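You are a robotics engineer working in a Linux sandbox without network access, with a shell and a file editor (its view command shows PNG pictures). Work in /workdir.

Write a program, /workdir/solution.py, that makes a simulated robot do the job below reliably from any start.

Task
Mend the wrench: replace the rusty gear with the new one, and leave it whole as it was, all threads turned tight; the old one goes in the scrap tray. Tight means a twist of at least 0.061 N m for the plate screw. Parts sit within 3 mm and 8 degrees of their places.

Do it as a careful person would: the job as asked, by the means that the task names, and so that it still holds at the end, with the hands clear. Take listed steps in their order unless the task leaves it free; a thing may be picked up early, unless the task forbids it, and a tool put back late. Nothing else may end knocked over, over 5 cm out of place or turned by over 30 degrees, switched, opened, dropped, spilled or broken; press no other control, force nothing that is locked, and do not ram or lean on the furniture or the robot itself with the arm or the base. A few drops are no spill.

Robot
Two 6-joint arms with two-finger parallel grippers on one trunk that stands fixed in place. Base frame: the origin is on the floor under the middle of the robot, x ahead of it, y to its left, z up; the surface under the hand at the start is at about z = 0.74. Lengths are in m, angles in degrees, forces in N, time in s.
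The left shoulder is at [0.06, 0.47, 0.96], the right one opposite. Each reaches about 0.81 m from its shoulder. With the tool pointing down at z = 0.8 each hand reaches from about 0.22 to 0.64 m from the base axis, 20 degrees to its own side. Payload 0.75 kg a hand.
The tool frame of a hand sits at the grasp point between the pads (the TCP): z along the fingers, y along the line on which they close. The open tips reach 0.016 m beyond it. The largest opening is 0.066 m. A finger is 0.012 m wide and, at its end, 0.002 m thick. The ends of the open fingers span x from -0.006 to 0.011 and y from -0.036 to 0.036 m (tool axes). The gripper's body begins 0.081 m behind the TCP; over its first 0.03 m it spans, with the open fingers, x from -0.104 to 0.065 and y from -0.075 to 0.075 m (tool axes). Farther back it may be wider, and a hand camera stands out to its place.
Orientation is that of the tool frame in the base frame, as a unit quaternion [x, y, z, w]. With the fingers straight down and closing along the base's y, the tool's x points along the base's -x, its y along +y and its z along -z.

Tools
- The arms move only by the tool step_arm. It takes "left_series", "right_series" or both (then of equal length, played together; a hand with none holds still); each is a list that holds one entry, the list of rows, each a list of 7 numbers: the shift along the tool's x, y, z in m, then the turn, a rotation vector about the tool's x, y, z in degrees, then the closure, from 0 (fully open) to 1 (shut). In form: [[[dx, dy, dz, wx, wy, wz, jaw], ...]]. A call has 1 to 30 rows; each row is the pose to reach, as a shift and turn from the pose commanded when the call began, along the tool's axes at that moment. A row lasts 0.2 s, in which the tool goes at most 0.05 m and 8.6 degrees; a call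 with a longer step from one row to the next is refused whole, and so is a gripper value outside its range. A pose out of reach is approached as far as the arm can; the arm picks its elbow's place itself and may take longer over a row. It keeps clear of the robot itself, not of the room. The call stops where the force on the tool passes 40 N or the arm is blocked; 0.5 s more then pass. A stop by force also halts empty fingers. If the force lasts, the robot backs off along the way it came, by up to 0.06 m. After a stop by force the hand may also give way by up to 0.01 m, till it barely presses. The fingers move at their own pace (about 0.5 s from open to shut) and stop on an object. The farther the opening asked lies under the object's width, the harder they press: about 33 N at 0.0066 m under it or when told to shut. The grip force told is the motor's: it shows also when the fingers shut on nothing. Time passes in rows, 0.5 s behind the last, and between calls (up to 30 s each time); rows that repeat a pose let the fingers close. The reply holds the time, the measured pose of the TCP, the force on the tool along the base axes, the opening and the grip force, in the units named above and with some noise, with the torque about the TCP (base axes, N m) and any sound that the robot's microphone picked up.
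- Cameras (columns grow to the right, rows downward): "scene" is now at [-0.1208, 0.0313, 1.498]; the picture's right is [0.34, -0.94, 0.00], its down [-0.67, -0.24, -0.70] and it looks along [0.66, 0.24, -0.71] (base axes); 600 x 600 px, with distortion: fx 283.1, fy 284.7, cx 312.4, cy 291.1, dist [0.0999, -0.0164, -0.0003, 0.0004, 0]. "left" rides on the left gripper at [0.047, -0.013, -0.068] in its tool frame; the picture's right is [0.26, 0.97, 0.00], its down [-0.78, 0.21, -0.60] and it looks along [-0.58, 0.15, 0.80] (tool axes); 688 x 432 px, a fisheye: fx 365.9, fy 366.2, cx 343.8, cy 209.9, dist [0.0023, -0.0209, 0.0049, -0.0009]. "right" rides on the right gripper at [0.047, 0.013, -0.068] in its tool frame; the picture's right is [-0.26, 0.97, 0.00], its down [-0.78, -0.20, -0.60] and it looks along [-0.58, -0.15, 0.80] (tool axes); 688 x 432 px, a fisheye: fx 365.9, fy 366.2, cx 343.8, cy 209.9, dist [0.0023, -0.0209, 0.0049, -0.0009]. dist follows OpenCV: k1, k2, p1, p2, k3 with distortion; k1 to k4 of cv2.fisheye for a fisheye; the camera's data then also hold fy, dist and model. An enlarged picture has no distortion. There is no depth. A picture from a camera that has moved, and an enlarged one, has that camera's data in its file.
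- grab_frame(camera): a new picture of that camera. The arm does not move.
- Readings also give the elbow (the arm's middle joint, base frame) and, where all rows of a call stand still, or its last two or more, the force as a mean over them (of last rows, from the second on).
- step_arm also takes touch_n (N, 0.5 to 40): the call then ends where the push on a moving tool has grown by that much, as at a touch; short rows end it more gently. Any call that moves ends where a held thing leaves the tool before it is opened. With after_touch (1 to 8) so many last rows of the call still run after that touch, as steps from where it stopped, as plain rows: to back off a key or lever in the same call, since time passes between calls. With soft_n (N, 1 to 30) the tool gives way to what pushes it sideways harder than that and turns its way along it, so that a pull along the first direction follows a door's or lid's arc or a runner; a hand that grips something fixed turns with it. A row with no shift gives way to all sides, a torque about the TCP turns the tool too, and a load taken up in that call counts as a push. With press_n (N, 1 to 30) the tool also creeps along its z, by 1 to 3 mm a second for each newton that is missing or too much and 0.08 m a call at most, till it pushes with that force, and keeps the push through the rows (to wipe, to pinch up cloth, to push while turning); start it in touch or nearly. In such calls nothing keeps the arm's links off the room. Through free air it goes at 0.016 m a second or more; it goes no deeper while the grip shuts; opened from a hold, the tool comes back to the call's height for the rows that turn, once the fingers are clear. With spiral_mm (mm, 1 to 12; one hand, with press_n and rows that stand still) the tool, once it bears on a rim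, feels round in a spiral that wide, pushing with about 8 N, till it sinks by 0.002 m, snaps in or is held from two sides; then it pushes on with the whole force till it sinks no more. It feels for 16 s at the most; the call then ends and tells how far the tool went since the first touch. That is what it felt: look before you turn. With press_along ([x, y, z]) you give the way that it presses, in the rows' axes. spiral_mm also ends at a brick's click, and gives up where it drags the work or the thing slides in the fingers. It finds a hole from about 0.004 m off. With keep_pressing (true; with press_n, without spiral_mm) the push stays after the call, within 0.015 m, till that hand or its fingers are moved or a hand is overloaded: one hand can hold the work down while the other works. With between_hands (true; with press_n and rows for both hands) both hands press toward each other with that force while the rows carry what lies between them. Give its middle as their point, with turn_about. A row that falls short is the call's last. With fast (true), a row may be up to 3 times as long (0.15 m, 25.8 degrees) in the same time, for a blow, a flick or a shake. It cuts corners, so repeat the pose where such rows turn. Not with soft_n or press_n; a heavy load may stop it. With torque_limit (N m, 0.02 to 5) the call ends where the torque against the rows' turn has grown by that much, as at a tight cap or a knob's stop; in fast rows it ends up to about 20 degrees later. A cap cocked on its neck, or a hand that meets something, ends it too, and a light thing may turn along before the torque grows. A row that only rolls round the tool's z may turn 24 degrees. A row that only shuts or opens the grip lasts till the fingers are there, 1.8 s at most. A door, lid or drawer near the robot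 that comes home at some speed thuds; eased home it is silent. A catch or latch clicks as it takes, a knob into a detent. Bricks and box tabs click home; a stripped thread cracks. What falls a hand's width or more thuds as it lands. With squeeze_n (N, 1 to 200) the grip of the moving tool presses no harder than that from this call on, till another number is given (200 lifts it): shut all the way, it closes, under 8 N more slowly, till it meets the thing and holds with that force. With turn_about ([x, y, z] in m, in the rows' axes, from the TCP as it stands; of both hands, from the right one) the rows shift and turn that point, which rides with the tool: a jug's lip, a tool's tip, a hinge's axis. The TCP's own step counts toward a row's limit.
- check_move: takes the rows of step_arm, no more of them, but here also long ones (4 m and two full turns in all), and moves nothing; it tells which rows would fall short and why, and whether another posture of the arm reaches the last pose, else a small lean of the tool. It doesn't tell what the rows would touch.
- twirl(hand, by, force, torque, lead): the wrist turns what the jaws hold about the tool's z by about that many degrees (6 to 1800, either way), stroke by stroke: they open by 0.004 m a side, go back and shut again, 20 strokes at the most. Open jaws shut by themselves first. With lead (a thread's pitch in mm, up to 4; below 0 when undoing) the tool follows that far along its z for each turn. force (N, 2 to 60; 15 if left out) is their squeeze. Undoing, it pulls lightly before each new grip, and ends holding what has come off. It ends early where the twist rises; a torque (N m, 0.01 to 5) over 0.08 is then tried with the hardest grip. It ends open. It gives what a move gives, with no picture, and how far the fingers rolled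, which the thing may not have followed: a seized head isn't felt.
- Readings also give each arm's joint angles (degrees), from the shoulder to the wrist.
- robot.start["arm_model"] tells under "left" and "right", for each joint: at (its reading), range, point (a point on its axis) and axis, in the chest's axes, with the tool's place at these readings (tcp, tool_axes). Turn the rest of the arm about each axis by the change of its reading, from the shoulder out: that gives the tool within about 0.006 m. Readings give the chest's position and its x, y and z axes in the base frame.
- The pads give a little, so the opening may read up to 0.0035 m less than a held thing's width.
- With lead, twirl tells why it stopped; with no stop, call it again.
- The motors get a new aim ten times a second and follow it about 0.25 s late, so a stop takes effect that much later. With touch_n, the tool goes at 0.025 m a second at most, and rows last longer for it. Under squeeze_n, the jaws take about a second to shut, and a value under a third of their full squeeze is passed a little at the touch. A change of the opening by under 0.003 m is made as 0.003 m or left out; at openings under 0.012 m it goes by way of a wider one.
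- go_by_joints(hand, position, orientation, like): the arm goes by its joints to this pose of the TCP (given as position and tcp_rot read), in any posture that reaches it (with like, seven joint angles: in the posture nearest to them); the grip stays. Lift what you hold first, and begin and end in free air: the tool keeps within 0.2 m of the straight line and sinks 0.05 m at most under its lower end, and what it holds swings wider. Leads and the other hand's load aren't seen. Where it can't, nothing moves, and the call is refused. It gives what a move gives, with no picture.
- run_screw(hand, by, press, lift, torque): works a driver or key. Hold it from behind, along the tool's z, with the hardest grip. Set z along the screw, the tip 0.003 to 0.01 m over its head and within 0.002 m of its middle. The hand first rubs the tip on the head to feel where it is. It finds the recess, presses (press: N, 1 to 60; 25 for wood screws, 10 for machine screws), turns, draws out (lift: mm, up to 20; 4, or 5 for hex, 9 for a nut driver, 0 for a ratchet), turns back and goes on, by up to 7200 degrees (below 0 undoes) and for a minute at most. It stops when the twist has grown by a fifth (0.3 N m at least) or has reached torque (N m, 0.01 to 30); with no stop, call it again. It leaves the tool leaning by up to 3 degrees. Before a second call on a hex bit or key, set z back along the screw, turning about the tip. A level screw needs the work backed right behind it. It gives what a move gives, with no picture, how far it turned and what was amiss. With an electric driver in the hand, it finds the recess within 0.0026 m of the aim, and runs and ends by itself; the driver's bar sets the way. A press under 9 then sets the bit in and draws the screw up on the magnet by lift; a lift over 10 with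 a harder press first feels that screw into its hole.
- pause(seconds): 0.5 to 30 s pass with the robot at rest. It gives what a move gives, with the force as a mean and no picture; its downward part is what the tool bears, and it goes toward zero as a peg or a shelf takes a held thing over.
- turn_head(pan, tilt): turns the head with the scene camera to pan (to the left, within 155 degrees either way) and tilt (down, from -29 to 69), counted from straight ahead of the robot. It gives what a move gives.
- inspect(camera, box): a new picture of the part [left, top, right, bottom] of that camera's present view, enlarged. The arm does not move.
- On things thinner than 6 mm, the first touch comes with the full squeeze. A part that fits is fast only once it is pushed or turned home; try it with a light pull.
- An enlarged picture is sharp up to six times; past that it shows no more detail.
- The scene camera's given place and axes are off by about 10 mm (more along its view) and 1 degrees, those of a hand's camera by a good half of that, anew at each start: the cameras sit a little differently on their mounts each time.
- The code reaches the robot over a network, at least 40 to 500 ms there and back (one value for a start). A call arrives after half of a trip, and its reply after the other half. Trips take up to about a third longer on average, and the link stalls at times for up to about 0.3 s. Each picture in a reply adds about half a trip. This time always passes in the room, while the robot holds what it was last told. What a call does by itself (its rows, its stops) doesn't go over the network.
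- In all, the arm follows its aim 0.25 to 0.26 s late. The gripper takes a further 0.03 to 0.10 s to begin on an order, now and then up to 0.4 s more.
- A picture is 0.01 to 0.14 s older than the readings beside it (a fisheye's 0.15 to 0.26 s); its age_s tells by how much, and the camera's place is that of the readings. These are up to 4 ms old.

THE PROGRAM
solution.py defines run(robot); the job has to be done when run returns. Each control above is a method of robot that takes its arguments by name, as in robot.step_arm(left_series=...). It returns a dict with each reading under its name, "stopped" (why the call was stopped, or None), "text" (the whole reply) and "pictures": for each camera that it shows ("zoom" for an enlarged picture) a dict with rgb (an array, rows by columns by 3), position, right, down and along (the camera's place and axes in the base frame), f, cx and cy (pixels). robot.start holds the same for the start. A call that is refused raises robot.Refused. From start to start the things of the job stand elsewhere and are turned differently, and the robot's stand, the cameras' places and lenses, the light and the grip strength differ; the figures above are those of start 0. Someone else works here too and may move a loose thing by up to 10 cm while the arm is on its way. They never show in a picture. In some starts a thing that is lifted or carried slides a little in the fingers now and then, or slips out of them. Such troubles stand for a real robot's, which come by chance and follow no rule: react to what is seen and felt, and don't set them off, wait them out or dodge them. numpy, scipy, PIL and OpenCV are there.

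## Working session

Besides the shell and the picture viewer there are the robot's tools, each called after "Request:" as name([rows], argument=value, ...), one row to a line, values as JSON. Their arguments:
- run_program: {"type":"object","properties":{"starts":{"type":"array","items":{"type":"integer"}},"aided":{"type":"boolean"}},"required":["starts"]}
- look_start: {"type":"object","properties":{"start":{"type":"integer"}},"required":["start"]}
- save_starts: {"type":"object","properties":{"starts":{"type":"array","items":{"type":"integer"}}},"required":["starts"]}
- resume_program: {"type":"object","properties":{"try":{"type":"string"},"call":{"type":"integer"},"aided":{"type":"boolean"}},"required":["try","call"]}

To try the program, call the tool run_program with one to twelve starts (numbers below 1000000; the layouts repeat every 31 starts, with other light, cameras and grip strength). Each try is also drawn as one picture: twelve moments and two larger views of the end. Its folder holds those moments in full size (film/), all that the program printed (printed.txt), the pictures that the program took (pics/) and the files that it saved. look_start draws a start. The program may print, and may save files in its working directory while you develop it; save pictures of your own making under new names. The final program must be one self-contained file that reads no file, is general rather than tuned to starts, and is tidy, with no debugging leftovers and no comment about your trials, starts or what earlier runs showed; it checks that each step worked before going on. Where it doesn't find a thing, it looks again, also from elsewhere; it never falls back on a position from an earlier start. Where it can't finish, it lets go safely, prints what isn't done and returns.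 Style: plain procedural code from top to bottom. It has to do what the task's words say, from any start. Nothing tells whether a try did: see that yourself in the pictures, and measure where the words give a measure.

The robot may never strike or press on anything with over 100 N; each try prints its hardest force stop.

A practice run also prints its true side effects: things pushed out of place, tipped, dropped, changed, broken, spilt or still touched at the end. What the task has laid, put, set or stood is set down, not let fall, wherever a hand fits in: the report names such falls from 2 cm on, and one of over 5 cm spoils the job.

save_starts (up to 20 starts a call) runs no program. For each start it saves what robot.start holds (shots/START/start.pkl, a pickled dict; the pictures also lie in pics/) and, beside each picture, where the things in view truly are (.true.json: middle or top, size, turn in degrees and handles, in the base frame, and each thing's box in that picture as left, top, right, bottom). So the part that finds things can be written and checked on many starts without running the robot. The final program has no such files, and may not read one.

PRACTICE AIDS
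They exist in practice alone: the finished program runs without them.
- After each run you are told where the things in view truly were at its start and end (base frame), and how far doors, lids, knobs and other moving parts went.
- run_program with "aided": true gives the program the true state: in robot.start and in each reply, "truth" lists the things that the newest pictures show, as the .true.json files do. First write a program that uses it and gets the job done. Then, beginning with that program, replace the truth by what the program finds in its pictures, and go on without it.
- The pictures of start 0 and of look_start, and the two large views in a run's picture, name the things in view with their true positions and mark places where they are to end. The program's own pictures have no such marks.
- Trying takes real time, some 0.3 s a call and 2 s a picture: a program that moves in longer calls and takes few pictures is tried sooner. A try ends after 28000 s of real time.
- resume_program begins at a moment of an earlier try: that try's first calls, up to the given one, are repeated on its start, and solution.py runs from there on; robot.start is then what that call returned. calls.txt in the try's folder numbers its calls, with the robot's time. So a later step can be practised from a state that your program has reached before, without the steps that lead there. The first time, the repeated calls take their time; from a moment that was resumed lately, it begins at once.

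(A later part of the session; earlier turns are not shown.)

```bash
cd /workdir; cat src/c_fit.py src/d_kin.py
```

```text
# ---------------------------------------------------------------- fitting shapes to pictures

def edge_strength(strip, look):
    """How much each place along the strips (inside to outside) looks like the wanted edge, 0 to 1."""
    slope = gaussian_filter1d(strip, 1.0, axis=1, order=1, mode="nearest")
    padded = np.pad(strip, ((0, 0), (3, 3), (0, 0)), mode="edge")
    inner, outer = padded[:, :-6] + 4, padded[:, 6:] + 4
    level = np.maximum(inner.mean(2), outer.mean(2)) + 12
    red, green, blue = np.moveaxis(slope, 2, 0)
    light = slope.mean(2)
    warm_in, warm_out = (np.log(c[..., 0] / c[..., 2]) for c in (inner, outer))
    red_in, red_out = (np.log(c[..., 0] / c[..., 1]) for c in (inner, outer))
    size = np.linalg.norm(slope, axis=2) / np.sqrt(3)
    choices = {WOOD: (0.6 * (blue - red), (warm_in > 0.05) & (warm_out < 0.05)),
               MAT: (0.6 * (red - blue), (warm_in < -0.1) & (warm_out > warm_in + 0.2)),
               RED: (0.6 * (green - red), (red_in > 0.55) & (inner[..., 0] > 35)),
               RUST: (0.7 * (blue - red), (warm_in > 0.25) & (warm_out < warm_in - 0.2)),
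               DARK: (light, True), LIGHT: (-light, True), ANY: (size, True)}
    response = np.zeros(size.shape)
    strength = np.zeros(size.shape)
    for kind, (value, fits) in choices.items():
        rows = look == kind
        response[rows] = value[rows]
        contrast = np.maximum(value * fits / level, 0)[rows]
        strength[rows] = contrast ** 2 / (contrast ** 2 + 0.06 ** 2)
    return response, strength


def edge_candidates(image, pixels, normals, look, reach):
    """For each sample, the offsets (px) and strengths of the likeliest edges along its normal."""
    steps = np.arange(-reach - 2, reach + 3)
    across = normals[:, ::-1] * [1, -1]
    strip = 0
    for aside in (-2, -1, 0, 1, 2):
        at = (pixels + aside * across)[:, None] + steps[:, None] * normals[:, None]
        strip = strip + cv2.remap(image, at.astype(np.float32), None, cv2.INTER_LINEAR,
                                  borderMode=cv2.BORDER_REPLICATE) / 5
    response, strength = edge_strength(strip, look)
    strength[(response < maximum_filter1d(response, 3, axis=1)) | (strength < 0.08)] = 0
    strength[:, :2] = strength[:, -2:] = 0
    best = np.clip(np.argsort(-strength, 1)[:, :4], 1, len(steps) - 2)
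    left, mid, right = (np.take_along_axis(response, best + i, 1) for i in (-1, 0, 1))
    fine = np.clip(0.5 * (right - left) / np.maximum(2 * mid - left - right, 1e-6), -0.5, 0.5)
    return steps[best] + fine, np.take_along_axis(strength, best, 1)


def samples_in_view(picture, camera, shape, pose, blockers):
    """The edge samples that the picture should show, with their pixels, normals and pixel gradients."""
    if not shape:
        return None
    eye = camera[:3, 3]
    points, tangent, out, look = facing_edges(shape, pose, eye)
    back = inverse(camera)
    pixels = project(picture, carry(back, points))
    size = np.array(picture["rgb"].shape[1::-1])
    index = np.flatnonzero((look != NONE) & np.all((pixels > 4) & (pixels < size - 5), 1)
                           & (carry(back, points)[:, 2] > 0.01))
    margin = np.linalg.norm(points[index] - eye, axis=1)[:, None] * 3 / picture["f"] * out[index]
    lifted = points[index] + 1.5 * MM * unit(eye - points[index])
    covered = np.zeros(len(index), bool)
    for other, other_pose in blockers:
        outside, inside = np.split(hidden(np.vstack([lifted + margin, lifted - margin]), eye, other, other_pose), 2)
        covered |= outside if other_pose is pose else outside | inside
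    index = index[~covered]
    if not len(index):
        return None
    points, pixels = points[index], pixels[index]
    slopes = np.stack([project(picture, carry(back, points + 1e-5 * axis)) - pixels for axis in np.eye(3)], 2) / 1e-5
    normals = unit(np.einsum("nij,nj->ni", slopes, tangent[index]))[:, ::-1] * [1, -1]
    normals *= np.sign(np.einsum("ni,nij,nj->n", normals, slopes, out[index]))[:, None]
    keep = np.sort(np.unique(np.c_[pixels // 4, np.round(normals)].astype(int), axis=0, return_index=True)[1])
    return {"points": points[keep], "pixels": pixels[keep], "normals": normals[keep],
            "look": look[index][keep], "gradient": np.einsum("ni,nij->nj", normals, slopes)[keep]}


def settle(rows, offsets, strengths, step, widths):
    """Soft matching of samples to edges, from wide to narrow; step is in units of the prior."""
    for width in widths:
        miss = offsets - (rows @ step)[:, None]
        weight = strengths * np.exp(-0.5 * (miss / width) ** 2)
        weight /= weight.sum(1, keepdims=True) + 0.25
        noise = max(2.0, width) ** 2
        normal = rows.T @ (rows * weight.sum(1)[:, None]) / noise + np.eye(len(step))
        step = np.linalg.solve(normal, rows.T @ (weight * offsets).sum(1) / noise)
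    miss = offsets - (rows @ step)[:, None]
    match = (strengths * np.exp(-0.5 * (miss / widths[-1]) ** 2)).max(1)
    return step, normal, match


def best_step(rows, offsets, strengths, step, doubt):
    """The step that puts most samples on edges, tried from several draws of the prior."""
    widths = np.geomspace(max(doubt / 2, 1.5), 1.0, 9)
    starts = [step]
    if doubt > 3:
        draws = np.random.default_rng(0).normal(size=(1500, len(step)))
        some = slice(None, None, len(rows) // 250 + 1)
        miss = offsets[some] - (draws @ rows[some].T)[:, :, None]
        score = (strengths[some] / (1 + (miss / (doubt / 4)) ** 2)).max(2).sum(1)
        starts += list(draws[np.argsort(-score)[:8]])
    results = [settle(rows, offsets, strengths, s, widths if i == 0 else widths[2:]) for i, s in enumerate(starts)]
    return max(results, key=lambda r: r[2].sum() - r[0] @ r[0])


def root_of(covariance):
    values, vectors = np.linalg.eigh(covariance)
    keep = values > 1e-12
    return vectors[:, keep] * np.sqrt(values[keep])


def poses_after(things, roots, step):
    """Each thing's pose on the board after the step, and the axes of what it is on."""
    poses, axes = {None: frame()}, {}
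    while len(axes) < len(things):
        for name, thing in things.items():
            if name not in poses and thing["on"] in poses:
                poses[name] = poses[thing["on"]] @ nudged(thing["pose"], roots[name] @ step)
                axes[name] = poses[thing["on"]][:3, :3]
    return poses, axes


def pixel_slopes(seen, name, things, roots, poses, axes):
    """How the samples move across their edges with the step, if they are fixed to this thing."""
    rows = 0
    while name is not None:
        lever = np.cross(seen["points"] - poses[name][:3, 3], seen["gradient"])
        rows = rows + np.hstack([seen["gradient"] @ axes[name], lever @ axes[name]]) @ roots[name]
        name = things[name]["on"]
    return rows


def fit(pictures, things):
    """Fit the poses of the things to pictures taken by the thing named "camera", or from their own "eye".

    A thing has a shape, the name of the thing it is on, its pose there and a doubt (covariance).
    Returns for each its pose and doubt, how many samples were shown, and the share that met an edge.
    """
    images = [p["rgb"].astype(np.float32) for p in pictures]
    roots = dict(zip(things, np.split(block_diag(*[root_of(t["doubt"]) for t in things.values()]), len(things))))
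    step = np.zeros(roots["camera"].shape[1])
    normal, owners, match, doubt = np.eye(len(step)), np.array([""]), np.zeros(1), None
    for _ in range(7):
        poses, axes = poses_after(things, roots, step)
        blockers = [(t["shape"], poses[n]) for n, t in things.items() if t["shape"]]
        batches = []
        for picture, image in zip(pictures, images):
            for name, thing in things.items():
                seen = samples_in_view(picture, picture.get("eye", poses["camera"]), thing["shape"], poses[name],
                                       blockers + picture.get("fingers", []))
                if seen:
                    rows, own = (pixel_slopes(seen, n, things, roots, poses, axes) for n in (name, "camera"))
                    batches.append((name, image, seen, rows - own))
        if not batches:
            break
        rows = np.vstack([b[3] for b in batches])
        owners = np.concatenate([[b[0]] * len(b[3]) for b in batches])
        doubts = [doubt or np.median(np.linalg.norm(b[3], axis=1)) for b in batches]
        found = [edge_candidates(image, seen["pixels"], seen["normals"], seen["look"], int(np.clip(2.5 * d, 5, 90)))
                 for (_, image, seen, _), d in zip(batches, doubts)]
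        offsets = np.vstack([f[0] for f in found]) + (rows @ step)[:, None]
        before = step
        step, normal, match = best_step(rows, offsets, np.vstack([f[1] for f in found]), step, max(doubts))
        moved = np.abs(rows @ (step - before)).max()
        if moved < 1 and max(doubts) <= 3:
            break
        doubt = min(max(doubts) / 2, max(moved / 3, 2))
    covariance = np.linalg.inv(normal)
    return {name: {"pose": nudged(thing["pose"], roots[name] @ step),
                   "doubt": roots[name] @ covariance @ roots[name].T,
                   "shown": int(np.sum(owners == name)),
                   "share": np.sum(match[owners == name] > 0.2) / max(np.sum(owners == name), 20)}
            for name, thing in things.items()}

# ---------------------------------------------------------------- arm kinematics

JOINTS = [0, 1, 3, 4, 5, 6]


def arm_of(start, hand):
    model = start["arm_model"][hand]
    chest = frame(start["chest position"], squared_up(np.array(start["chest axes"]).T))
    return {"at": np.array(model["at"])[JOINTS] * DEG,
            "range": np.array(model["range"])[JOINTS] * DEG,
            "point": carry(chest, np.array(model["point"])[JOINTS]),
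            "axis": unit(np.array(model["axis"])[JOINTS]) @ chest[:3, :3].T,
            "tool": chest @ frame(model["tcp"], squared_up(np.array(model["tool_axes"]).T))}


def forward(arm, angles):
    """The tool's pose at these joint angles, and its Jacobian."""
    pose, axes, points = np.eye(4), [], []
    spins = turn(arm["axis"] * (angles - arm["at"])[:, None])
    for axis, point, spin in zip(arm["axis"], arm["point"], spins):
        axes.append(pose[:3, :3] @ axis)
        points.append(carry(pose, point))
        pose = pose @ frame(point - spin @ point, spin)
    pose = pose @ arm["tool"]
    return pose, np.hstack([np.cross(axes, pose[:3, 3] - np.array(points)), axes]).T


def angles_for(arm, goal, angles):
    """The joint angles nearest to the given ones that put the tool at, or near, the goal."""
    for _ in range(50):
        pose, jacobian = forward(arm, angles)
        error = gap(goal, pose)
        if np.abs(error).max() < 1e-6:
            break
        change = np.linalg.solve(jacobian.T @ jacobian + 1e-7 * np.eye(6), jacobian.T @ error)
        angles = np.clip(angles + change * min(1, 0.25 / np.abs(change).max()), *arm["range"].T)
    return angles


def overreach(arm, goal):
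    """How far the wrist lies beyond easy reach, with the tool at the goal."""
    shoulder, elbow, wrist = arm["point"][[1, 2, 4]]
    reach = 0.978 * (np.linalg.norm(elbow - shoulder) + np.linalg.norm(wrist - elbow))
    return np.linalg.norm(carry(goal @ inverse(arm["tool"]), wrist) - shoulder) - reach
```

```bash
cd /workdir; cat src/e_things.py src/f_arm.py
```

```text
# ---------------------------------------------------------------- the things of the job
# The board's frame has its origin on the mat under the gear's axis; the wrench's handle lies along -y.

MAT_EDGE = oblong(-123, 193, -428.5, 288) * MM
STEM = np.array([0, -29.25, 0]) * MM
BODY_TOP, PLATE_TOP = 28 * MM, 32 * MM


def block(x0, x1, y0, y1, height):
    return prism(oblong(x0, x1, y0, y1) * MM, 0, height * MM, WOOD, WOOD, WOOD, fillet=0.9 * MM)


def finger(side):
    tip = np.array([[-1.46, -0.06, 16], [8.57, -0.06, 16], [8.57, 1.64, 16], [-1.46, 1.64, 16]])
    root = tip + 40 * np.array([[-0.354, 0.099, -1], [0.115, 0.099, -1], [0.197, 0.446, -1], [-0.354, 0.446, -1]])
    heel = np.array([[-32, 0, -62], [22, 0, -62], [22, 45, -62], [-32, 45, -62], [18, 26, -30]])
    tip, root, heel = (c * [MM, side * MM, MM] for c in (tip, root, heel))
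    normal = unit(np.cross(np.roll(tip, -1, 0) - tip, root - tip))
    normal *= np.sign(np.sum(normal * (tip - tip.mean(0)), 1))[:, None]
    edges = [edge(tip[i], tip[(i + 1) % 4], UP, normal[i], DARK, pitch=0.5 * MM) for i in range(4)]
    edges += [edge(tip[i], root[i], normal[i - 1], normal[i], DARK, pitch=MM) for i in range(4)]
    return [piece(edges, np.vstack([tip, root])), piece([], np.vstack([root, heel]))]


def gear(outline, facet):
    angle = np.arange(96) * np.pi / 48
    zigzag = np.tile([21.77, 20.4], 48)[:, None] * np.stack([np.cos(angle), np.sin(angle)], 1)
    facets = [line_on_top(carry(yawed(yaw), [[out, -6, 0], [out, 6, 0]])[:, :2] * MM, z * MM, facet, 0.75 * MM, False)
              for yaw in (0, 90, 180, 270) for out, z in ((8.15, 55), (9.5, 53.6))]
    return [prism(oblong(-9.5, 9.5, -9.5, 9.5) * MM, 34 * MM, (54.8 if outline else 53.4) * MM, outline, outline, fillet=1.5 * MM),
            prism(disc(13.15 * MM, 24), 21.7 * MM, 34 * MM, side=outline),
            prism(disc((21.7 if outline else 20) * MM), 0, 21.2 * MM, side=outline),
            line_on_top(zigzag * MM, 21.7 * MM, facet), *facets]


BOARD = [line_on_top(MAT_EDGE, 0, MAT, pitch=8 * MM),
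         block(32.65, 43.6, -8, 16, 11), block(-43.6, -32.65, -8, 16, 11), block(-10, 10, 32.7, 42.7, 11),
         block(14.8, 25.5, -247.4, -223.4, 11), block(-25.5, -14.8, -247.4, -223.4, 11),
         block(-10, 10, -282, -272, 11), block(83, 107, -270, -205, 9),
         block(-110, -50, 107, 113, 8), block(-110, -50, 167, 173, 8)]
BODY = [prism(pear(32, 23, 45.1) * MM, 0, BODY_TOP, top=ANY, crease=ANY),
        prism(oblong(-14, 14, -270, -68) * MM, 0, 25 * MM),
        line_on_top(np.array([[-12.95, -24], [-12.95, -35.9], [12.95, -35.9], [12.95, -24]]) * MM, BODY_TOP, DARK, closed=False)]
PAWL = [prism(oblong(-2.42, 2.42, -3.6, 3.6) * MM, BODY_TOP, 40.5 * MM, top=ANY, side=ANY, crease=ANY, pitch=0.6 * MM),
        line_on_top(oblong(-1.43, 1.43, -2.62, 2.62) * MM, 42 * MM, ANY, pitch=0.6 * MM)]
PLATE = [prism(pear(30, 21, 45.1) * MM, 0, 4 * MM, top=DARK, foot=ANY), prism(disc(17.5 * MM, 24), 4 * MM, 12 * MM),
         line_on_top(disc(4.75 * MM) + STEM[:2], 4 * MM, DARK, 0.6 * MM), line_on_top(disc(13.75 * MM), 12 * MM, ANY)]
LEVER = [prism(disc(7 * MM), 0.3 * MM, 13 * MM, RED, RED, fillet=0.5 * MM, pitch=MM),
         prism(np.array([[-2.4, -24.9], [2.4, -24.9], [3.95, -5], [-3.95, -5]]) * MM, 0.3 * MM, 13 * MM, RED, RED,
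               fillet=0.5 * MM, pitch=MM)]
SCREW = [prism(disc(4.25 * MM, 32), 0, 4.5 * MM, top=ANY, side=ANY, foot=ANY, crease=ANY, fillet=0.4 * MM, pitch=0.5 * MM),
         prism(disc(2.45 * MM, 16), -12.5 * MM, 0, side=ANY, pitch=0.5 * MM), line_on_top(disc(2.15 * MM, 24), 4.5 * MM, ANY, 0.5 * MM)]
TRAY = [prism(np.vstack([disc(10 * MM, 16)[4 * i:4 * i + 4] + corner for i, corner in
                         enumerate(oblong(40, -40, 47.5, -47.5) * MM)]), 0, 28 * MM, top=RED, foot=RED, fillet=MM, pitch=3 * MM)]
FALLEN_GEAR = gear(ANY, NONE)
FINGERS = {side: finger(side) for side in (-1, 1)}
SHAPES = {"board": BOARD, "body": BODY, "pawl": PAWL, "plate": PLATE, "lever": LEVER, "tray": TRAY,
          "near screw": SCREW, "far screw": SCREW, "rusty gear": gear(RUST, NONE), "new gear": gear(NONE, ANY)}

# What each part of the whole wrench sits on, and where.
SEATS = {"pawl": ("body", STEM), "plate": ("body", UP * BODY_TOP), "lever": ("pawl", UP * PLATE_TOP),
         "rusty gear": ("body", UP * 6 * MM), "new gear": ("body", UP * 6 * MM),
         "near screw": ("plate", np.array([-12, -50, 4]) * MM), "far screw": ("plate", np.array([12, -50, 4]) * MM)}
SCREWS = ("near screw", "far screw")


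# ---------------------------------------------------------------- the robot and its errors
# cell.errors holds the left arm's joint offsets and sag, its camera's mount and the board's pose.
# A joint only moves once its command leads it by cell.slack, give or take its FRICTION.

cell = SimpleNamespace()
OFFSET, SAG, MOUNT, PLACE = (slice(i, i + 6) for i in (0, 6, 12, 18))
ERROR_SIZES = np.r_[np.array([2, 2, 2, 2.5, 2, 2.5, 0.01, 1, 1, 1, 1, 0.01]) * DEG,
                    np.full(3, 6 * MM), np.full(3, 0.7 * DEG), np.full(3, 15 * MM), np.array([0.1, 0.1, 1.5]) * DEG]
SLACK = np.array([0, -0.7, 0.25, 0.25, -0.47, 0]) * DEG
FRICTION = np.array([0.37, 0.88, 0.6, 0.25, 0.37, 0.45]) * DEG
LAG_PER_NEWTON = np.array([0, 0.1, 0.075, 0, 0, 0]) * DEG
JOINT_EASE = np.array([0.15, 20, 0.4, 20, 20, 20]) * DEG
STRIDE = np.repeat([8 * MM, 2 * DEG], 3)
WIDEST, CLEAR = 66 * MM, 70 * MM
TIPS = UP * 16 * MM
DOWN = frame(axes=np.diag([-1.0, 1.0, -1.0]))


class Unfinished(Exception):
    """A step that did not work."""


class Dropped(Exception):
    """The held thing has left the fingers."""


def order(control, **arguments):
    cell.reading = getattr(cell.robot, control)(**arguments)
    return cell.reading


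def read_pose(hand="left"):
    return frame(cell.reading[hand + "_position"], Rotation.from_quat(cell.reading[hand + "_tcp_rot"]).as_matrix())


def read_angles(hand="left"):
    """The joint readings, their rounding mended with the reading of the tool's pose."""
    angles = np.array(cell.reading[hand + "_joint angles"])[JOINTS] * DEG
    pose, jacobian = forward(cell.arms[hand], angles)
    weighted = jacobian.T * np.repeat([100, 1], 3)
    return angles + np.linalg.solve(weighted @ jacobian + np.eye(6), weighted @ gap(read_pose(hand), pose))


def read_lag():
    angles = read_angles()
    return angles_for(cell.arms["left"], cell.command["left"], angles) - angles


def opening():
    return cell.reading["left_width"]


def board_pose():
    return nudged(cell.board, cell.errors[PLACE]) @ frame(-cell.trim)


def mount_pose():
    return nudged(cell.mount, cell.errors[MOUNT])


def weight_levers(angles):
    pose, jacobian = forward(cell.arms["left"], angles)
    return jacobian[2] + np.cross(jacobian[3:].T, pose[:3, :3] @ [-0.01, 0, -0.12])[:, 2]


def true_angles(angles):
    return angles + cell.errors[OFFSET] + cell.errors[SAG] * weight_levers(angles)


def tool_pose(angles=None):
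    """Where the left tool truly is, in the board's frame."""
    angles = read_angles() if angles is None else angles
    return inverse(board_pose()) @ forward(cell.arms["left"], true_angles(angles))[0]


def angles_at(goal, near):
    """The joint readings that put the left tool at this pose in the board's frame."""
    angles = angles_for(cell.arms["left"], board_pose() @ goal, near)
    return 2 * angles - true_angles(angles)


def moved_over(lever):
    """Turns a step of a rigid body at one point into its step at the point that lies lever from there."""
    matrix = np.eye(6)
    matrix[:3, 3:] = np.cross(lever, np.eye(3))
    return matrix


def camera_model(angles):
    """The hand camera's pose in the board's frame (in the tool's, without angles) and its slopes by the errors."""
    slopes = np.zeros((6, len(ERROR_SIZES)))
    if angles is None:
        slopes[:, MOUNT] = np.eye(6)
        return mount_pose(), slopes
    tool, jacobian = forward(cell.arms["left"], true_angles(angles))
    camera, board = tool @ mount_pose(), board_pose()
    slopes[:, OFFSET] = moved_over(camera[:3, 3] - tool[:3, 3]) @ jacobian
    slopes[:, SAG] = slopes[:, OFFSET] * weight_levers(angles)
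    slopes[:, MOUNT] = np.kron(np.eye(2), tool[:3, :3])
    slopes[:, PLACE] = -moved_over(camera[:3, 3] - board[:3, 3])
    return inverse(board) @ camera, np.kron(np.eye(2), board[:3, :3].T) @ slopes


def calibrate(angles, camera):
    """Add a sighting of the hand camera's pose, and fit the errors to all sightings so far."""
    weight = np.linalg.inv(camera["doubt"] + (spread(0.05, 0.02) if angles is None else spread(0.15, 0.05)))
    cell.sightings.append((angles, camera["pose"], weight))
    for round_ in range(4):
        normal = np.diag(ERROR_SIZES ** -2.0)
        pull = -normal @ cell.errors
        for angles, pose, weight in cell.sightings:
            expected, slopes = camera_model(angles)
            miss = gap(pose, expected)
            trust = 1 / (1 + miss @ weight @ miss / 25) if round_ else 1
            normal += trust * slopes.T @ weight @ slopes
            pull += trust * slopes.T @ weight @ miss
        cell.error_doubt = np.linalg.inv(normal)
        cell.errors = cell.errors + cell.error_doubt @ pull


# ---------------------------------------------------------------- where things are
# cell.places gives for each thing what it is on (None for the table) and its pose there.

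def place_of(name):
    if name in (None, "hand"):
        return tool_pose() if name else frame()
    on, pose = cell.places[name]
    return place_of(on) @ pose


def bottom_of(name):
    """The hand, or the lowest thing of the pile that this one is part of."""
    return bottom_of(cell.places[name][0]) if name != "hand" and cell.places[name][0] else name


def attach(name, on):
    cell.places[name] = (on, inverse(place_of(on)) @ place_of(name))


def seat_of(name):
    return place_of(SEATS[name][0]) @ frame(SEATS[name][1])


def held():
    return next((name for name, (on, _) in cell.places.items() if on == "hand"), None)


def corners_of(name):
    return np.vstack([part["corners"] for part in solids(SHAPES[name])])


def working_point():
    """The foot of what the fingers hold, or else their tips, in the tool's frame."""
    return cell.places[held()][1][:3, 3] if held() else TIPS


# ---------------------------------------------------------------- moving

def upright(place, yaw):
    return frame(place) @ yawed(yaw) @ DOWN


def raised(pose, height):
    return frame(UP * height) @ pose


def leaned(goal, axis=None):
    """The goal, leaned about the fingertips as far as the arm's reach demands: outward, or about the axis."""
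    arm, tips = cell.arms["left"], frame(carry(goal, TIPS))
    outward = np.cross(tips[:3, 3] - carry(inverse(board_pose()), arm["point"][1]), UP)
    axis = unit(outward if axis is None else axis * np.sign(axis @ outward))
    for angle in np.arange(0, 40, 0.25) * DEG:
        pose = tips @ frame(axes=turn(axis * angle)) @ inverse(tips) @ goal
        if overreach(arm, board_pose() @ pose) < 0:
            break
    return pose


def play(hand, rows, end, **options):
    """Play the rows, which lead to the end pose; returns why the arm stopped, or None."""
    rows = [[*map(float, row), cell.jaw[hand]] for row in rows]
    stopped = order("step_arm", **{hand + "_series": [rows]}, **options)["stopped"]
    cell.command[hand] = end
    if stopped or "out of reach" in cell.reading["text"] or np.linalg.norm(gap(end, read_pose(hand))[3:]) > 15 * DEG:
        cell.command[hand] = read_pose(hand)
        cell.slack *= hand != "left"
    if hand == "left" and held() and opening() < cell.grip - 4 * MM:
        raise Dropped
    return stopped


def send(hand, poses, width=None, hold=0):
    """Command these poses of the base frame in turn; returns why the arm stopped, or None."""
    if width is not None:
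        cell.jaw[hand] = 1 - width / WIDEST
    path, last = [], cell.command[hand]
    for pose in poses + poses[-1:] * hold:
        step = gap(pose, last)
        count = int(max(np.linalg.norm(step[:3]) / 0.045, np.linalg.norm(step[3:]) / (8.3 * DEG))) + 1
        path += [nudged(last, step * (i + 1) / count) for i in range(count)]
        last = pose
    for part in (path[first:first + 20] for first in range(0, len(path), 20)):
        steps = [inverse(cell.command[hand]) @ pose for pose in part]
        if play(hand, [np.r_[step[:3, 3], turn_vector(step) / DEG] for step in steps], part[-1]):
            break
    return cell.reading["stopped"]


def set_jaws(width):
    send("left", [cell.command["left"]], width)


def relax():
    """Ease the command to where no joint is about to slip."""
    send("left", [forward(cell.arms["left"], read_angles() + cell.slack)[0]])


def roll(degrees, width, **options):
    """Set the jaws, then roll the left wrist; a positive roll tightens a screw."""
    cell.jaw["left"] = 1 - width / WIDEST
    turns = np.r_[np.linspace(0, degrees, int(abs(degrees) / 23.9) + 2), degrees]
    return play("left", [[0, 0, 0, 0, 0, t] for t in turns], cell.command["left"] @ yawed(degrees), **options)


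def roll_for(goal):
    """The wrist's roll at this pose of the tool in the board's frame."""
    arm, goal = cell.arms["left"], board_pose() @ goal
    out = goal[:3, 3] - arm["point"][0]
    return np.angle(-(goal[0, 0] + 1j * goal[1, 0]) / (out[0] + 1j * out[1])) - cell.errors[OFFSET][5]


def push(hand="left"):
    """The upward force that a hand reads, the joints' friction included."""
    return cell.reading.get(hand + "_mean force", cell.reading[hand + "_contact_force"])[2]


def note_slack(moved):
    """Learn the slack of the joints that have just moved freely, by these angles."""
    if not cell.reading["stopped"] and -11 < push() < 4.5:
        cell.slack += 0.5 * (np.abs(moved) > 0.25 * DEG) * (read_lag() - np.sign(moved) * FRICTION - cell.slack)


def glide(goal, width=None):
    """Move the left tool straight to a pose in the board's frame, allowing for the joints' friction."""
    angles, lag = read_angles(), read_lag()
    start = tool_pose(angles)
    step = gap(goal, start)
    yaw = turn_vector(goal @ inverse(start))[2]
    yaw += 2 * np.pi * np.round((roll_for(goal) - angles[5] - yaw) / (2 * np.pi))
    step[3:] = turn_vector(yawed(-yaw / DEG) @ goal @ inverse(start))
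    count = int(max(np.linalg.norm(step[:3]) / 0.025, abs(yaw) / (7.5 * DEG), np.linalg.norm(step[3:]) / (5 * DEG))) + 1
    poses = []
    for part in np.r_[np.arange(1, count), count - 0.25, count] / count:
        pose = nudged(nudged(start, step * part), np.r_[0, 0, 0, 0, 0, yaw * part])
        before, angles = angles, angles_at(pose, angles)
        share = np.clip(np.abs(angles - before) / (0.3 * DEG), 0, 1)
        lag += share * (cell.slack + np.sign(angles - before) * FRICTION - lag)
        poses.append(forward(cell.arms["left"], angles + lag)[0])
    send("left", poses, width, hold=1)
    note_slack(angles - before)


def travel(goal, width=None):
    """Go to the goal, passing over all that stands on the board."""
    load = [carry(inverse(tool_pose()) @ place_of(n), corners_of(n)) for n in cell.places if bottom_of(n) == "hand"]
    start = tool_pose()
    lacking = [CLEAR - carry(pose, np.vstack([TIPS, *load]))[:, 2].min() for pose in (start, goal)]
    if lacking[0] > 4 * MM:
        glide(leaned(raised(start, lacking[0])))
    if lacking[1] > 4 * MM:
        glide(leaned(raised(goal, lacking[1])), width)
    glide(leaned(goal), width)
    if np.linalg.norm(miss(leaned(goal))[:3]) > 12 * MM:
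        glide(leaned(goal))


def miss(goal):
    """The step from the tool to the goal, taken at the working point."""
    return gap(goal @ frame(working_point()), tool_pose() @ frame(working_point()))


def steer(goal, rise, force=0.0):
    """One small step: the tool rises (or sinks) by so much, presses down harder by force, and makes for the goal's axis.

    The wrist does most of the sideways work and the shoulder the height, since the big joints stick.
    """
    arm, angles, lag = cell.arms["left"], read_angles(), read_lag()
    step = np.clip(miss(goal), -STRIDE, STRIDE)
    step[2] = rise
    tool, jacobian = forward(arm, true_angles(angles))
    jacobian = np.kron(np.eye(2), board_pose()[:3, :3].T) @ moved_over(tool[:3, :3] @ working_point()) @ jacobian
    weighted = jacobian.T @ np.linalg.inv(spread(0.1, 0.5))
    change = np.linalg.solve(weighted @ jacobian + np.diag(JOINT_EASE ** -2.0), weighted @ step)
    lag[3:] = cell.slack[3:] = np.clip(0.7 * cell.slack[3:] + 0.3 * lag[3:], -1.2 * DEG, 1.2 * DEG)
    if rise:
        brink = cell.slack[1] - np.sign(rise) * (FRICTION[1] - 0.25 * DEG)
        lag[1] = min(lag[1], brink) if rise > 0 else max(lag[1], brink)
    send("left", [forward(arm, angles + change + lag + force * LAG_PER_NEWTON)[0]], hold=2)
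    note_slack((read_angles() - angles) * (np.arange(6) < 3))


def centre(goal, within=0.5 * MM):
    """Bring the working point onto the goal's axis."""
    for _ in range(4):
        if np.linalg.norm(miss(goal)[:2]) > within:
            steer(goal, 0)


def lower(goal, force=5.5, pace=3 * MM):
    """Sink along the goal's axis; returns whether the tool got there before it met something."""
    for _ in range(40):
        left = -miss(goal)[2]
        if left < 0.5 * MM:
            return True
        steer(goal, -np.clip(left / 2, min(left, pace), 4 * pace))
        if push() > force:
            break
    return False


def lift(goal, pace=8 * MM, force=20):
    """Rise along the goal's axis; returns whether the tool got there without pulling hard."""
    for _ in range(20):
        if miss(goal)[2] < 0:
            return True
        steer(goal, min(pace, miss(goal)[2] + 2 * MM))
        if push() < -force:
            break
    return False
```

```bash
cd /workdir; cat src/g_eye.py
```

```text
# ---------------------------------------------------------------- looking

def enlarged(name, picture, camera, point, radius):
    """An enlarged picture of what lies within the radius round a point."""
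    seen = carry(inverse(camera), point)
    size = np.array(picture["rgb"].shape[1::-1])
    half = np.clip(picture["f"] * radius / np.linalg.norm(seen), size[0] / 12, size[1] / 2 - 1)
    middle = np.clip(project(picture, seen), half, size - half)
    return cell.robot.inspect(camera=name, box=[int(v) for v in (*(middle - half), *(middle + half))])["pictures"]["zoom"]


def from_above(picture, camera, points):
    """The colours that the picture shows at a grid of points."""
    pixels = project(picture, carry(inverse(camera), points)).astype(np.float32)
    return cv2.remap(cv2.GaussianBlur(picture["rgb"], (0, 0), 0.8), pixels, None, cv2.INTER_LINEAR).astype(float) + 3


def grid(x0, x1, y0, y1, z, pitch):
    return np.stack(np.broadcast_arrays(np.arange(x0, x1, pitch)[:, None], np.arange(y0, y1, pitch), z), -1)


def is_mat(colours):
    red, green, blue = np.moveaxis(colours, -1, 0)
    return (blue > 1.3 * red) & (green > 1.1 * red) & (blue > 40)


def has_tint(name, colours):
    """Where the colours are those of this thing."""
    red, green, blue = np.moveaxis(colours, -1, 0)
    light = colours.mean(-1) / np.median(np.r_[colours[is_mat(colours)].ravel(), 80])
    warm = np.log(red / blue)
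    return {"lever": (red > 2 * green) & (green < 1.35 * blue),
            "tray": (red > 1.6 * green) & (green > 1.35 * blue) & (light > 0.7),
            "plate": (light < 0.5) & (np.abs(warm) < 0.4),
            "new gear": (light > 1.2) & (np.abs(warm) < 0.3),
            "rusty gear": (red > 1.35 * green) & (green > 1.1 * blue) & (light < 0.9)}[name]


def blobs(mask, least=1):
    """The mask's connected parts, largest first."""
    count, labels, stats, _ = cv2.connectedComponentsWithStats(mask.astype(np.uint8))
    return [labels == i for i in sorted(range(1, count), key=lambda i: -stats[i, 4]) if stats[i, 4] >= least]


def thing(shape, on, pose, doubt=None):
    return {"shape": shape, "on": on, "pose": pose, "doubt": spread(0, 0) if doubt is None else doubt}


def flat(shift_mm, turn_deg):
    """The doubt of a thing that can only slide and turn on a level top."""
    return spread([shift_mm, shift_mm, 0], [0, 0, turn_deg])


def known_things(doubts):
    """The board, the wrench, what is held, and the loose things that have a doubt."""
    names = [n for n in cell.places if bottom_of(n) in ("board", "body", "hand", *doubts)]
    return {n: thing(shape_of(n, place_of(n)), *cell.places[n], doubts.get(n)) for n in names}


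def shape_of(name, pose):
    """The new gear's sides mirror the mat while it stands, and only show an outline once it has fallen over."""
    return FALLEN_GEAR if name == "new gear" and pose[2, 2] < 0.7 else SHAPES[name]


def finger_things(on, outlined):
    return {f"finger {side}": thing(shape if outlined else bare(shape), on, frame([0, side * opening() / 2, 0]))
            for side, shape in FINGERS.items()}


def find_board():
    """Find the board in the scene camera; returns its rough pose in the base frame, or None."""
    picture = cell.robot.grab_frame(camera="scene")["pictures"]["scene"]
    camera = told_camera(picture)
    points = grid(0.1, 0.9, -0.7, 0.7, 0.75, 3 * MM)
    for mat in blobs(is_mat(from_above(picture, camera, points)), 8000)[:2]:
        middle, sides, angle = cv2.minAreaRect(points[mat][:, :2].astype(np.float32))
        yaw = (angle + 90 * (sides[0] > sides[1]) + 90) % 180 - 90
        close = enlarged("scene", picture, camera, [*middle, 0.75], 0.4)
        for half_turn in (0, 180):
            board = frame([*middle, 0.75]) @ yawed(yaw + half_turn) @ frame([*-MAT_EDGE.mean(0), 0])
            things = {"camera": thing([], None, inverse(board) @ camera, spread(12, 0.8)), **known_things({})}
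            result = fit([close], things)
            if result["board"]["share"] > 0.6:
                cell.overview = {**close, "eye": result["camera"]["pose"]}
                return camera @ inverse(cell.overview["eye"])
    return None


def look_at_fingers():
    picture = cell.robot.grab_frame(camera="left")["pictures"]["left"]
    camera, slopes = camera_model(None)
    fingers = finger_things(None, True)
    doubt = slopes @ cell.error_doubt @ slopes.T + spread(1, 0.3)
    result = fit([picture], {"camera": thing([], None, camera, doubt), **fingers})
    seen = min(result[name]["share"] for name in fingers) > 0.6
    if seen:
        calibrate(None, result["camera"])
    return seen


def take_pictures(point, radius):
    """The hand camera's view once the arm has come to rest, and the same enlarged round a point."""
    order("pause", seconds=0.5)
    cell.pictures = [cell.robot.grab_frame(camera="left")["pictures"]["left"]]
    if point is not None:
        cell.pictures.append(enlarged("left", cell.pictures[0], camera_model(read_angles())[0], point, radius))


def look(point=None, radius=0.05, doubts=None):
    """Look, and correct the arm's errors and the things' places. Returns the names of the things recognised.

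    doubts tells for some things how far off their places may be.
    """
    doubts = {"body": flat(0.7, 0.25), **(doubts or {})}
    cell.trim = np.zeros(3)
    take_pictures(point, radius)
    camera, slopes = camera_model(read_angles())
    result = fit(cell.pictures, {"camera": thing([], None, camera, slopes @ cell.error_doubt @ slopes.T + spread(0.5, 0.15)),
                                 "hand": thing([], "camera", inverse(mount_pose())),
                                 **finger_things("hand", False), **known_things(doubts)})
    camera = result["camera"]["pose"]
    fingers = [(t["shape"], camera @ inverse(mount_pose()) @ t["pose"]) for t in finger_things(None, False).values()]
    cell.views = [{**picture, "eye": camera, "fingers": fingers} for picture in cell.pictures]
    seen = [name for name in cell.places if name in result and result[name]["share"] > 0.55]
    if "board" in seen and result["board"]["shown"] > 100:
        calibrate(read_angles(), result["camera"])
    if point is not None:
        cell.trim = carry(camera @ inverse(camera_model(read_angles())[0]), point) - point
    for name in set(doubts) & {"body", *seen}:
        cell.places[name] = (cell.places[name][0], result[name]["pose"])
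    return seen


def identify(name, on, guesses, doubt, views=None):
    """Fit a thing, from each guess of its pose, to the last enlarged view or the given ones. Keeps a good best fit."""
    things = {n: {**t, "shape": bare(t["shape"])} for n, t in known_things({}).items() if name not in (n, t["on"])}
    things.update(hand=thing([], None, tool_pose()), camera=thing([], None, frame()))
    results = [fit(views or cell.views[-1:], {**things, name: thing(shape_of(name, guess), on, guess, doubt)})[name] for guess in guesses]
    best = max(results, key=lambda result: result["shown"] * (result["share"] - 0.4), default=None)
    found = best is not None and best["share"] > 0.6
    if found:
        cell.places[name] = (on, best["pose"])
    return found


def silhouette(view, things):
    """The pixels of an enlarged view that these shapes cover, at their poses."""
    mask = np.zeros(view["rgb"].shape[:2], np.uint8)
    for shape, pose in things:
        for part in solids(shape):
            corners = carry(inverse(view["eye"]) @ pose, part["corners"])
            corners[:, 2] = np.maximum(corners[:, 2], 5 * MM)
            cv2.fillConvexPoly(mask, cv2.convexHull(project(view, corners).round().astype(np.int32)), 1)
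    return mask > 0


def tint_votes(name, view):
    """A small copy of an enlarged view, and how much each of its pixels speaks for the thing."""
    scale = 108 / len(view["rgb"])
    small = {"rgb": cv2.resize(view["rgb"], None, fx=scale, fy=scale, interpolation=cv2.INTER_AREA), "eye": view["eye"],
             **{key: view[key] * scale for key in ("f", "cx", "cy")}}
    others = silhouette(small, [(SHAPES[n], place_of(n)) for n in cell.places if bottom_of(n) != name])
    votes = np.where(has_tint(name, small["rgb"] + 3.0), 1, -0.5)
    return small, votes * np.where(others, 0.5, 1) * ~silhouette(small, view["fingers"])


def tumbled_guesses(name, views, place):
    """Poses, in any attitude, at which a thing near this place covers the patches of its tint in the views."""
    def score(pose):
        sunk = max(-carry(pose, corners - middle)[:, 2].min() - MM, 0)
        return sum(votes[silhouette(view, [(SHAPES[name], pose @ frame(-middle))])].sum() for view, votes in maps) - 20 * sunk / MM

    draw, corners, maps = np.random.default_rng(0), corners_of(name), [tint_votes(name, view) for view in views]
    middle, size = corners.mean(0), np.ptp(corners, axis=0).max()
    poses = [frame([*draw.normal(place[:2], 12 * MM), draw.uniform(5, 50) * MM], turn(draw.normal(size=3) * attitudes))
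             for attitudes in [2, 2, [0.3, 0.3, 3]] * 200]
    climbers = [[score(pose), pose] for pose in poses]
    for count, reach in ((160, 0.6), (80, 0.35), (40, 0.2), (24, 0.1), (24, 0.05)):
        climbers = sorted(climbers, key=lambda climber: -climber[0])[:count]
        for climber in climbers * (1400 // count):
            pose = nudged(climber[1], draw.normal(size=6) * reach * np.repeat([size / 4, 1], 3) * draw.random())
            climber[:] = max(climber, [score(pose), pose], key=lambda tried: tried[0])
    return [pose @ frame(-middle) for _, pose in sorted(climbers, key=lambda climber: -climber[0])]


def patches(name, view):
    """Rough poses for a thing, from the patches of its tint in a view, largest first."""
    corners = corners_of(name)
    points = grid(-0.13, 0.19, -0.25, 0.3, min(corners[:, 2].max(), 25 * MM), 1.5 * MM)
    colours = from_above(view, view["eye"], points)
    mask = has_tint(name, colours) & (colours.max(-1) > 4)
    for other, pose in [(BODY, place_of("body")), *((t["shape"], tool_pose() @ t["pose"]) for t in finger_things(None, False).values())]:
        mask[mask] = ~hidden(points[mask], view["eye"][:3, 3], other, pose)
    area = np.prod(np.ptp(corners, axis=0)[:2]) / (1.5 * MM) ** 2
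    poses = []
    for blob in blobs(cv2.morphologyEx(mask.astype(np.uint8), cv2.MORPH_OPEN, np.ones((3, 3))), area / 8):
        middle, sides, angle = cv2.minAreaRect(points[blob][:, :2].astype(np.float32))
        if blob.sum() < 2 * area:
            poses.append(frame([*middle, 0]) @ yawed(angle + 90 * (sides[0] > sides[1])))
    return poses


def gear_guesses(place):
    """The poses at which a gear near this place would have its teeth where the last view shows them."""
    points = grid(-0.05, 0.05, -0.05, 0.05, 21.7 * MM, 0.35 * MM) + place
    ring = grid(-66, 67, -66, 67, 0, 1) @ [0.35 * MM, 0.35j * MM, 0]
    teeth = np.exp(-0.5 * ((np.abs(ring) - 21.1 * MM) / (0.5 * MM)) ** 2 - 48j * np.angle(ring))
    response = fftconvolve(np.log(from_above(cell.views[-1], cell.views[-1]["eye"], points).mean(2)), teeth, "same")
    best = np.unravel_index(np.abs(response).argmax(), response.shape)
    return [frame(points[best] - UP * 21.7 * MM) @ yawed(7.5 * i - np.angle(response[best]) / 48 / DEG) for i in range(12)]


def recognise(name, place):
    """Make out a loose thing in the last views, near this place."""
    if name.endswith("gear"):
        guesses = gear_guesses(place)
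        top = from_above(cell.views[-1], cell.views[-1]["eye"], carry(guesses[0], grid(-5, 5, -5, 5, 55, 1) * MM))
        rusty = np.median(top[..., 0] / top[..., 2]) > 1.5
        return rusty == (name == "rusty gear") and identify(name, None, guesses, flat(0.4, 0.5))
    if name in cell.places and identify(name, None, [place_of(name)], spread([2, 2, 0.3], [0.5, 0.5, 3])):
        return True
    corners = corners_of(name)
    middle = (corners.min(0) + corners.max(0)) / 2 * [1, 1, 0]
    guesses = [pose @ yawed(yaw) @ frame(-middle) for pose in patches(name, cell.views[0]) for yaw in (0, 180)
               if np.linalg.norm(pose[:2, 3] - place[:2]) < 45 * MM]
    return identify(name, None, guesses, flat(3, 6))


def ball_contrasts(name):
    """How plainly each face of a gear's square drive shows the detent ball; NaN for the faces turned away."""
    view, face = cell.views[-1], grid(-3.5, 3.6, 41.8, 48.9, -9.5, 0.25)[..., [0, 2, 1]] * MM
    contrasts = np.full(4, np.nan)
    for i in range(4):
        pose = place_of(name) @ yawed(90 * i)
        if unit(carry(inverse(pose), view["eye"][:3, 3]) - face[14, 14])[1] < -0.18:
            shade = np.log(from_above(view, view["eye"], carry(pose, face)))
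            contrasts[i] = np.abs(shade - cv2.GaussianBlur(shade, (0, 0), 6)).mean()
    return contrasts
```

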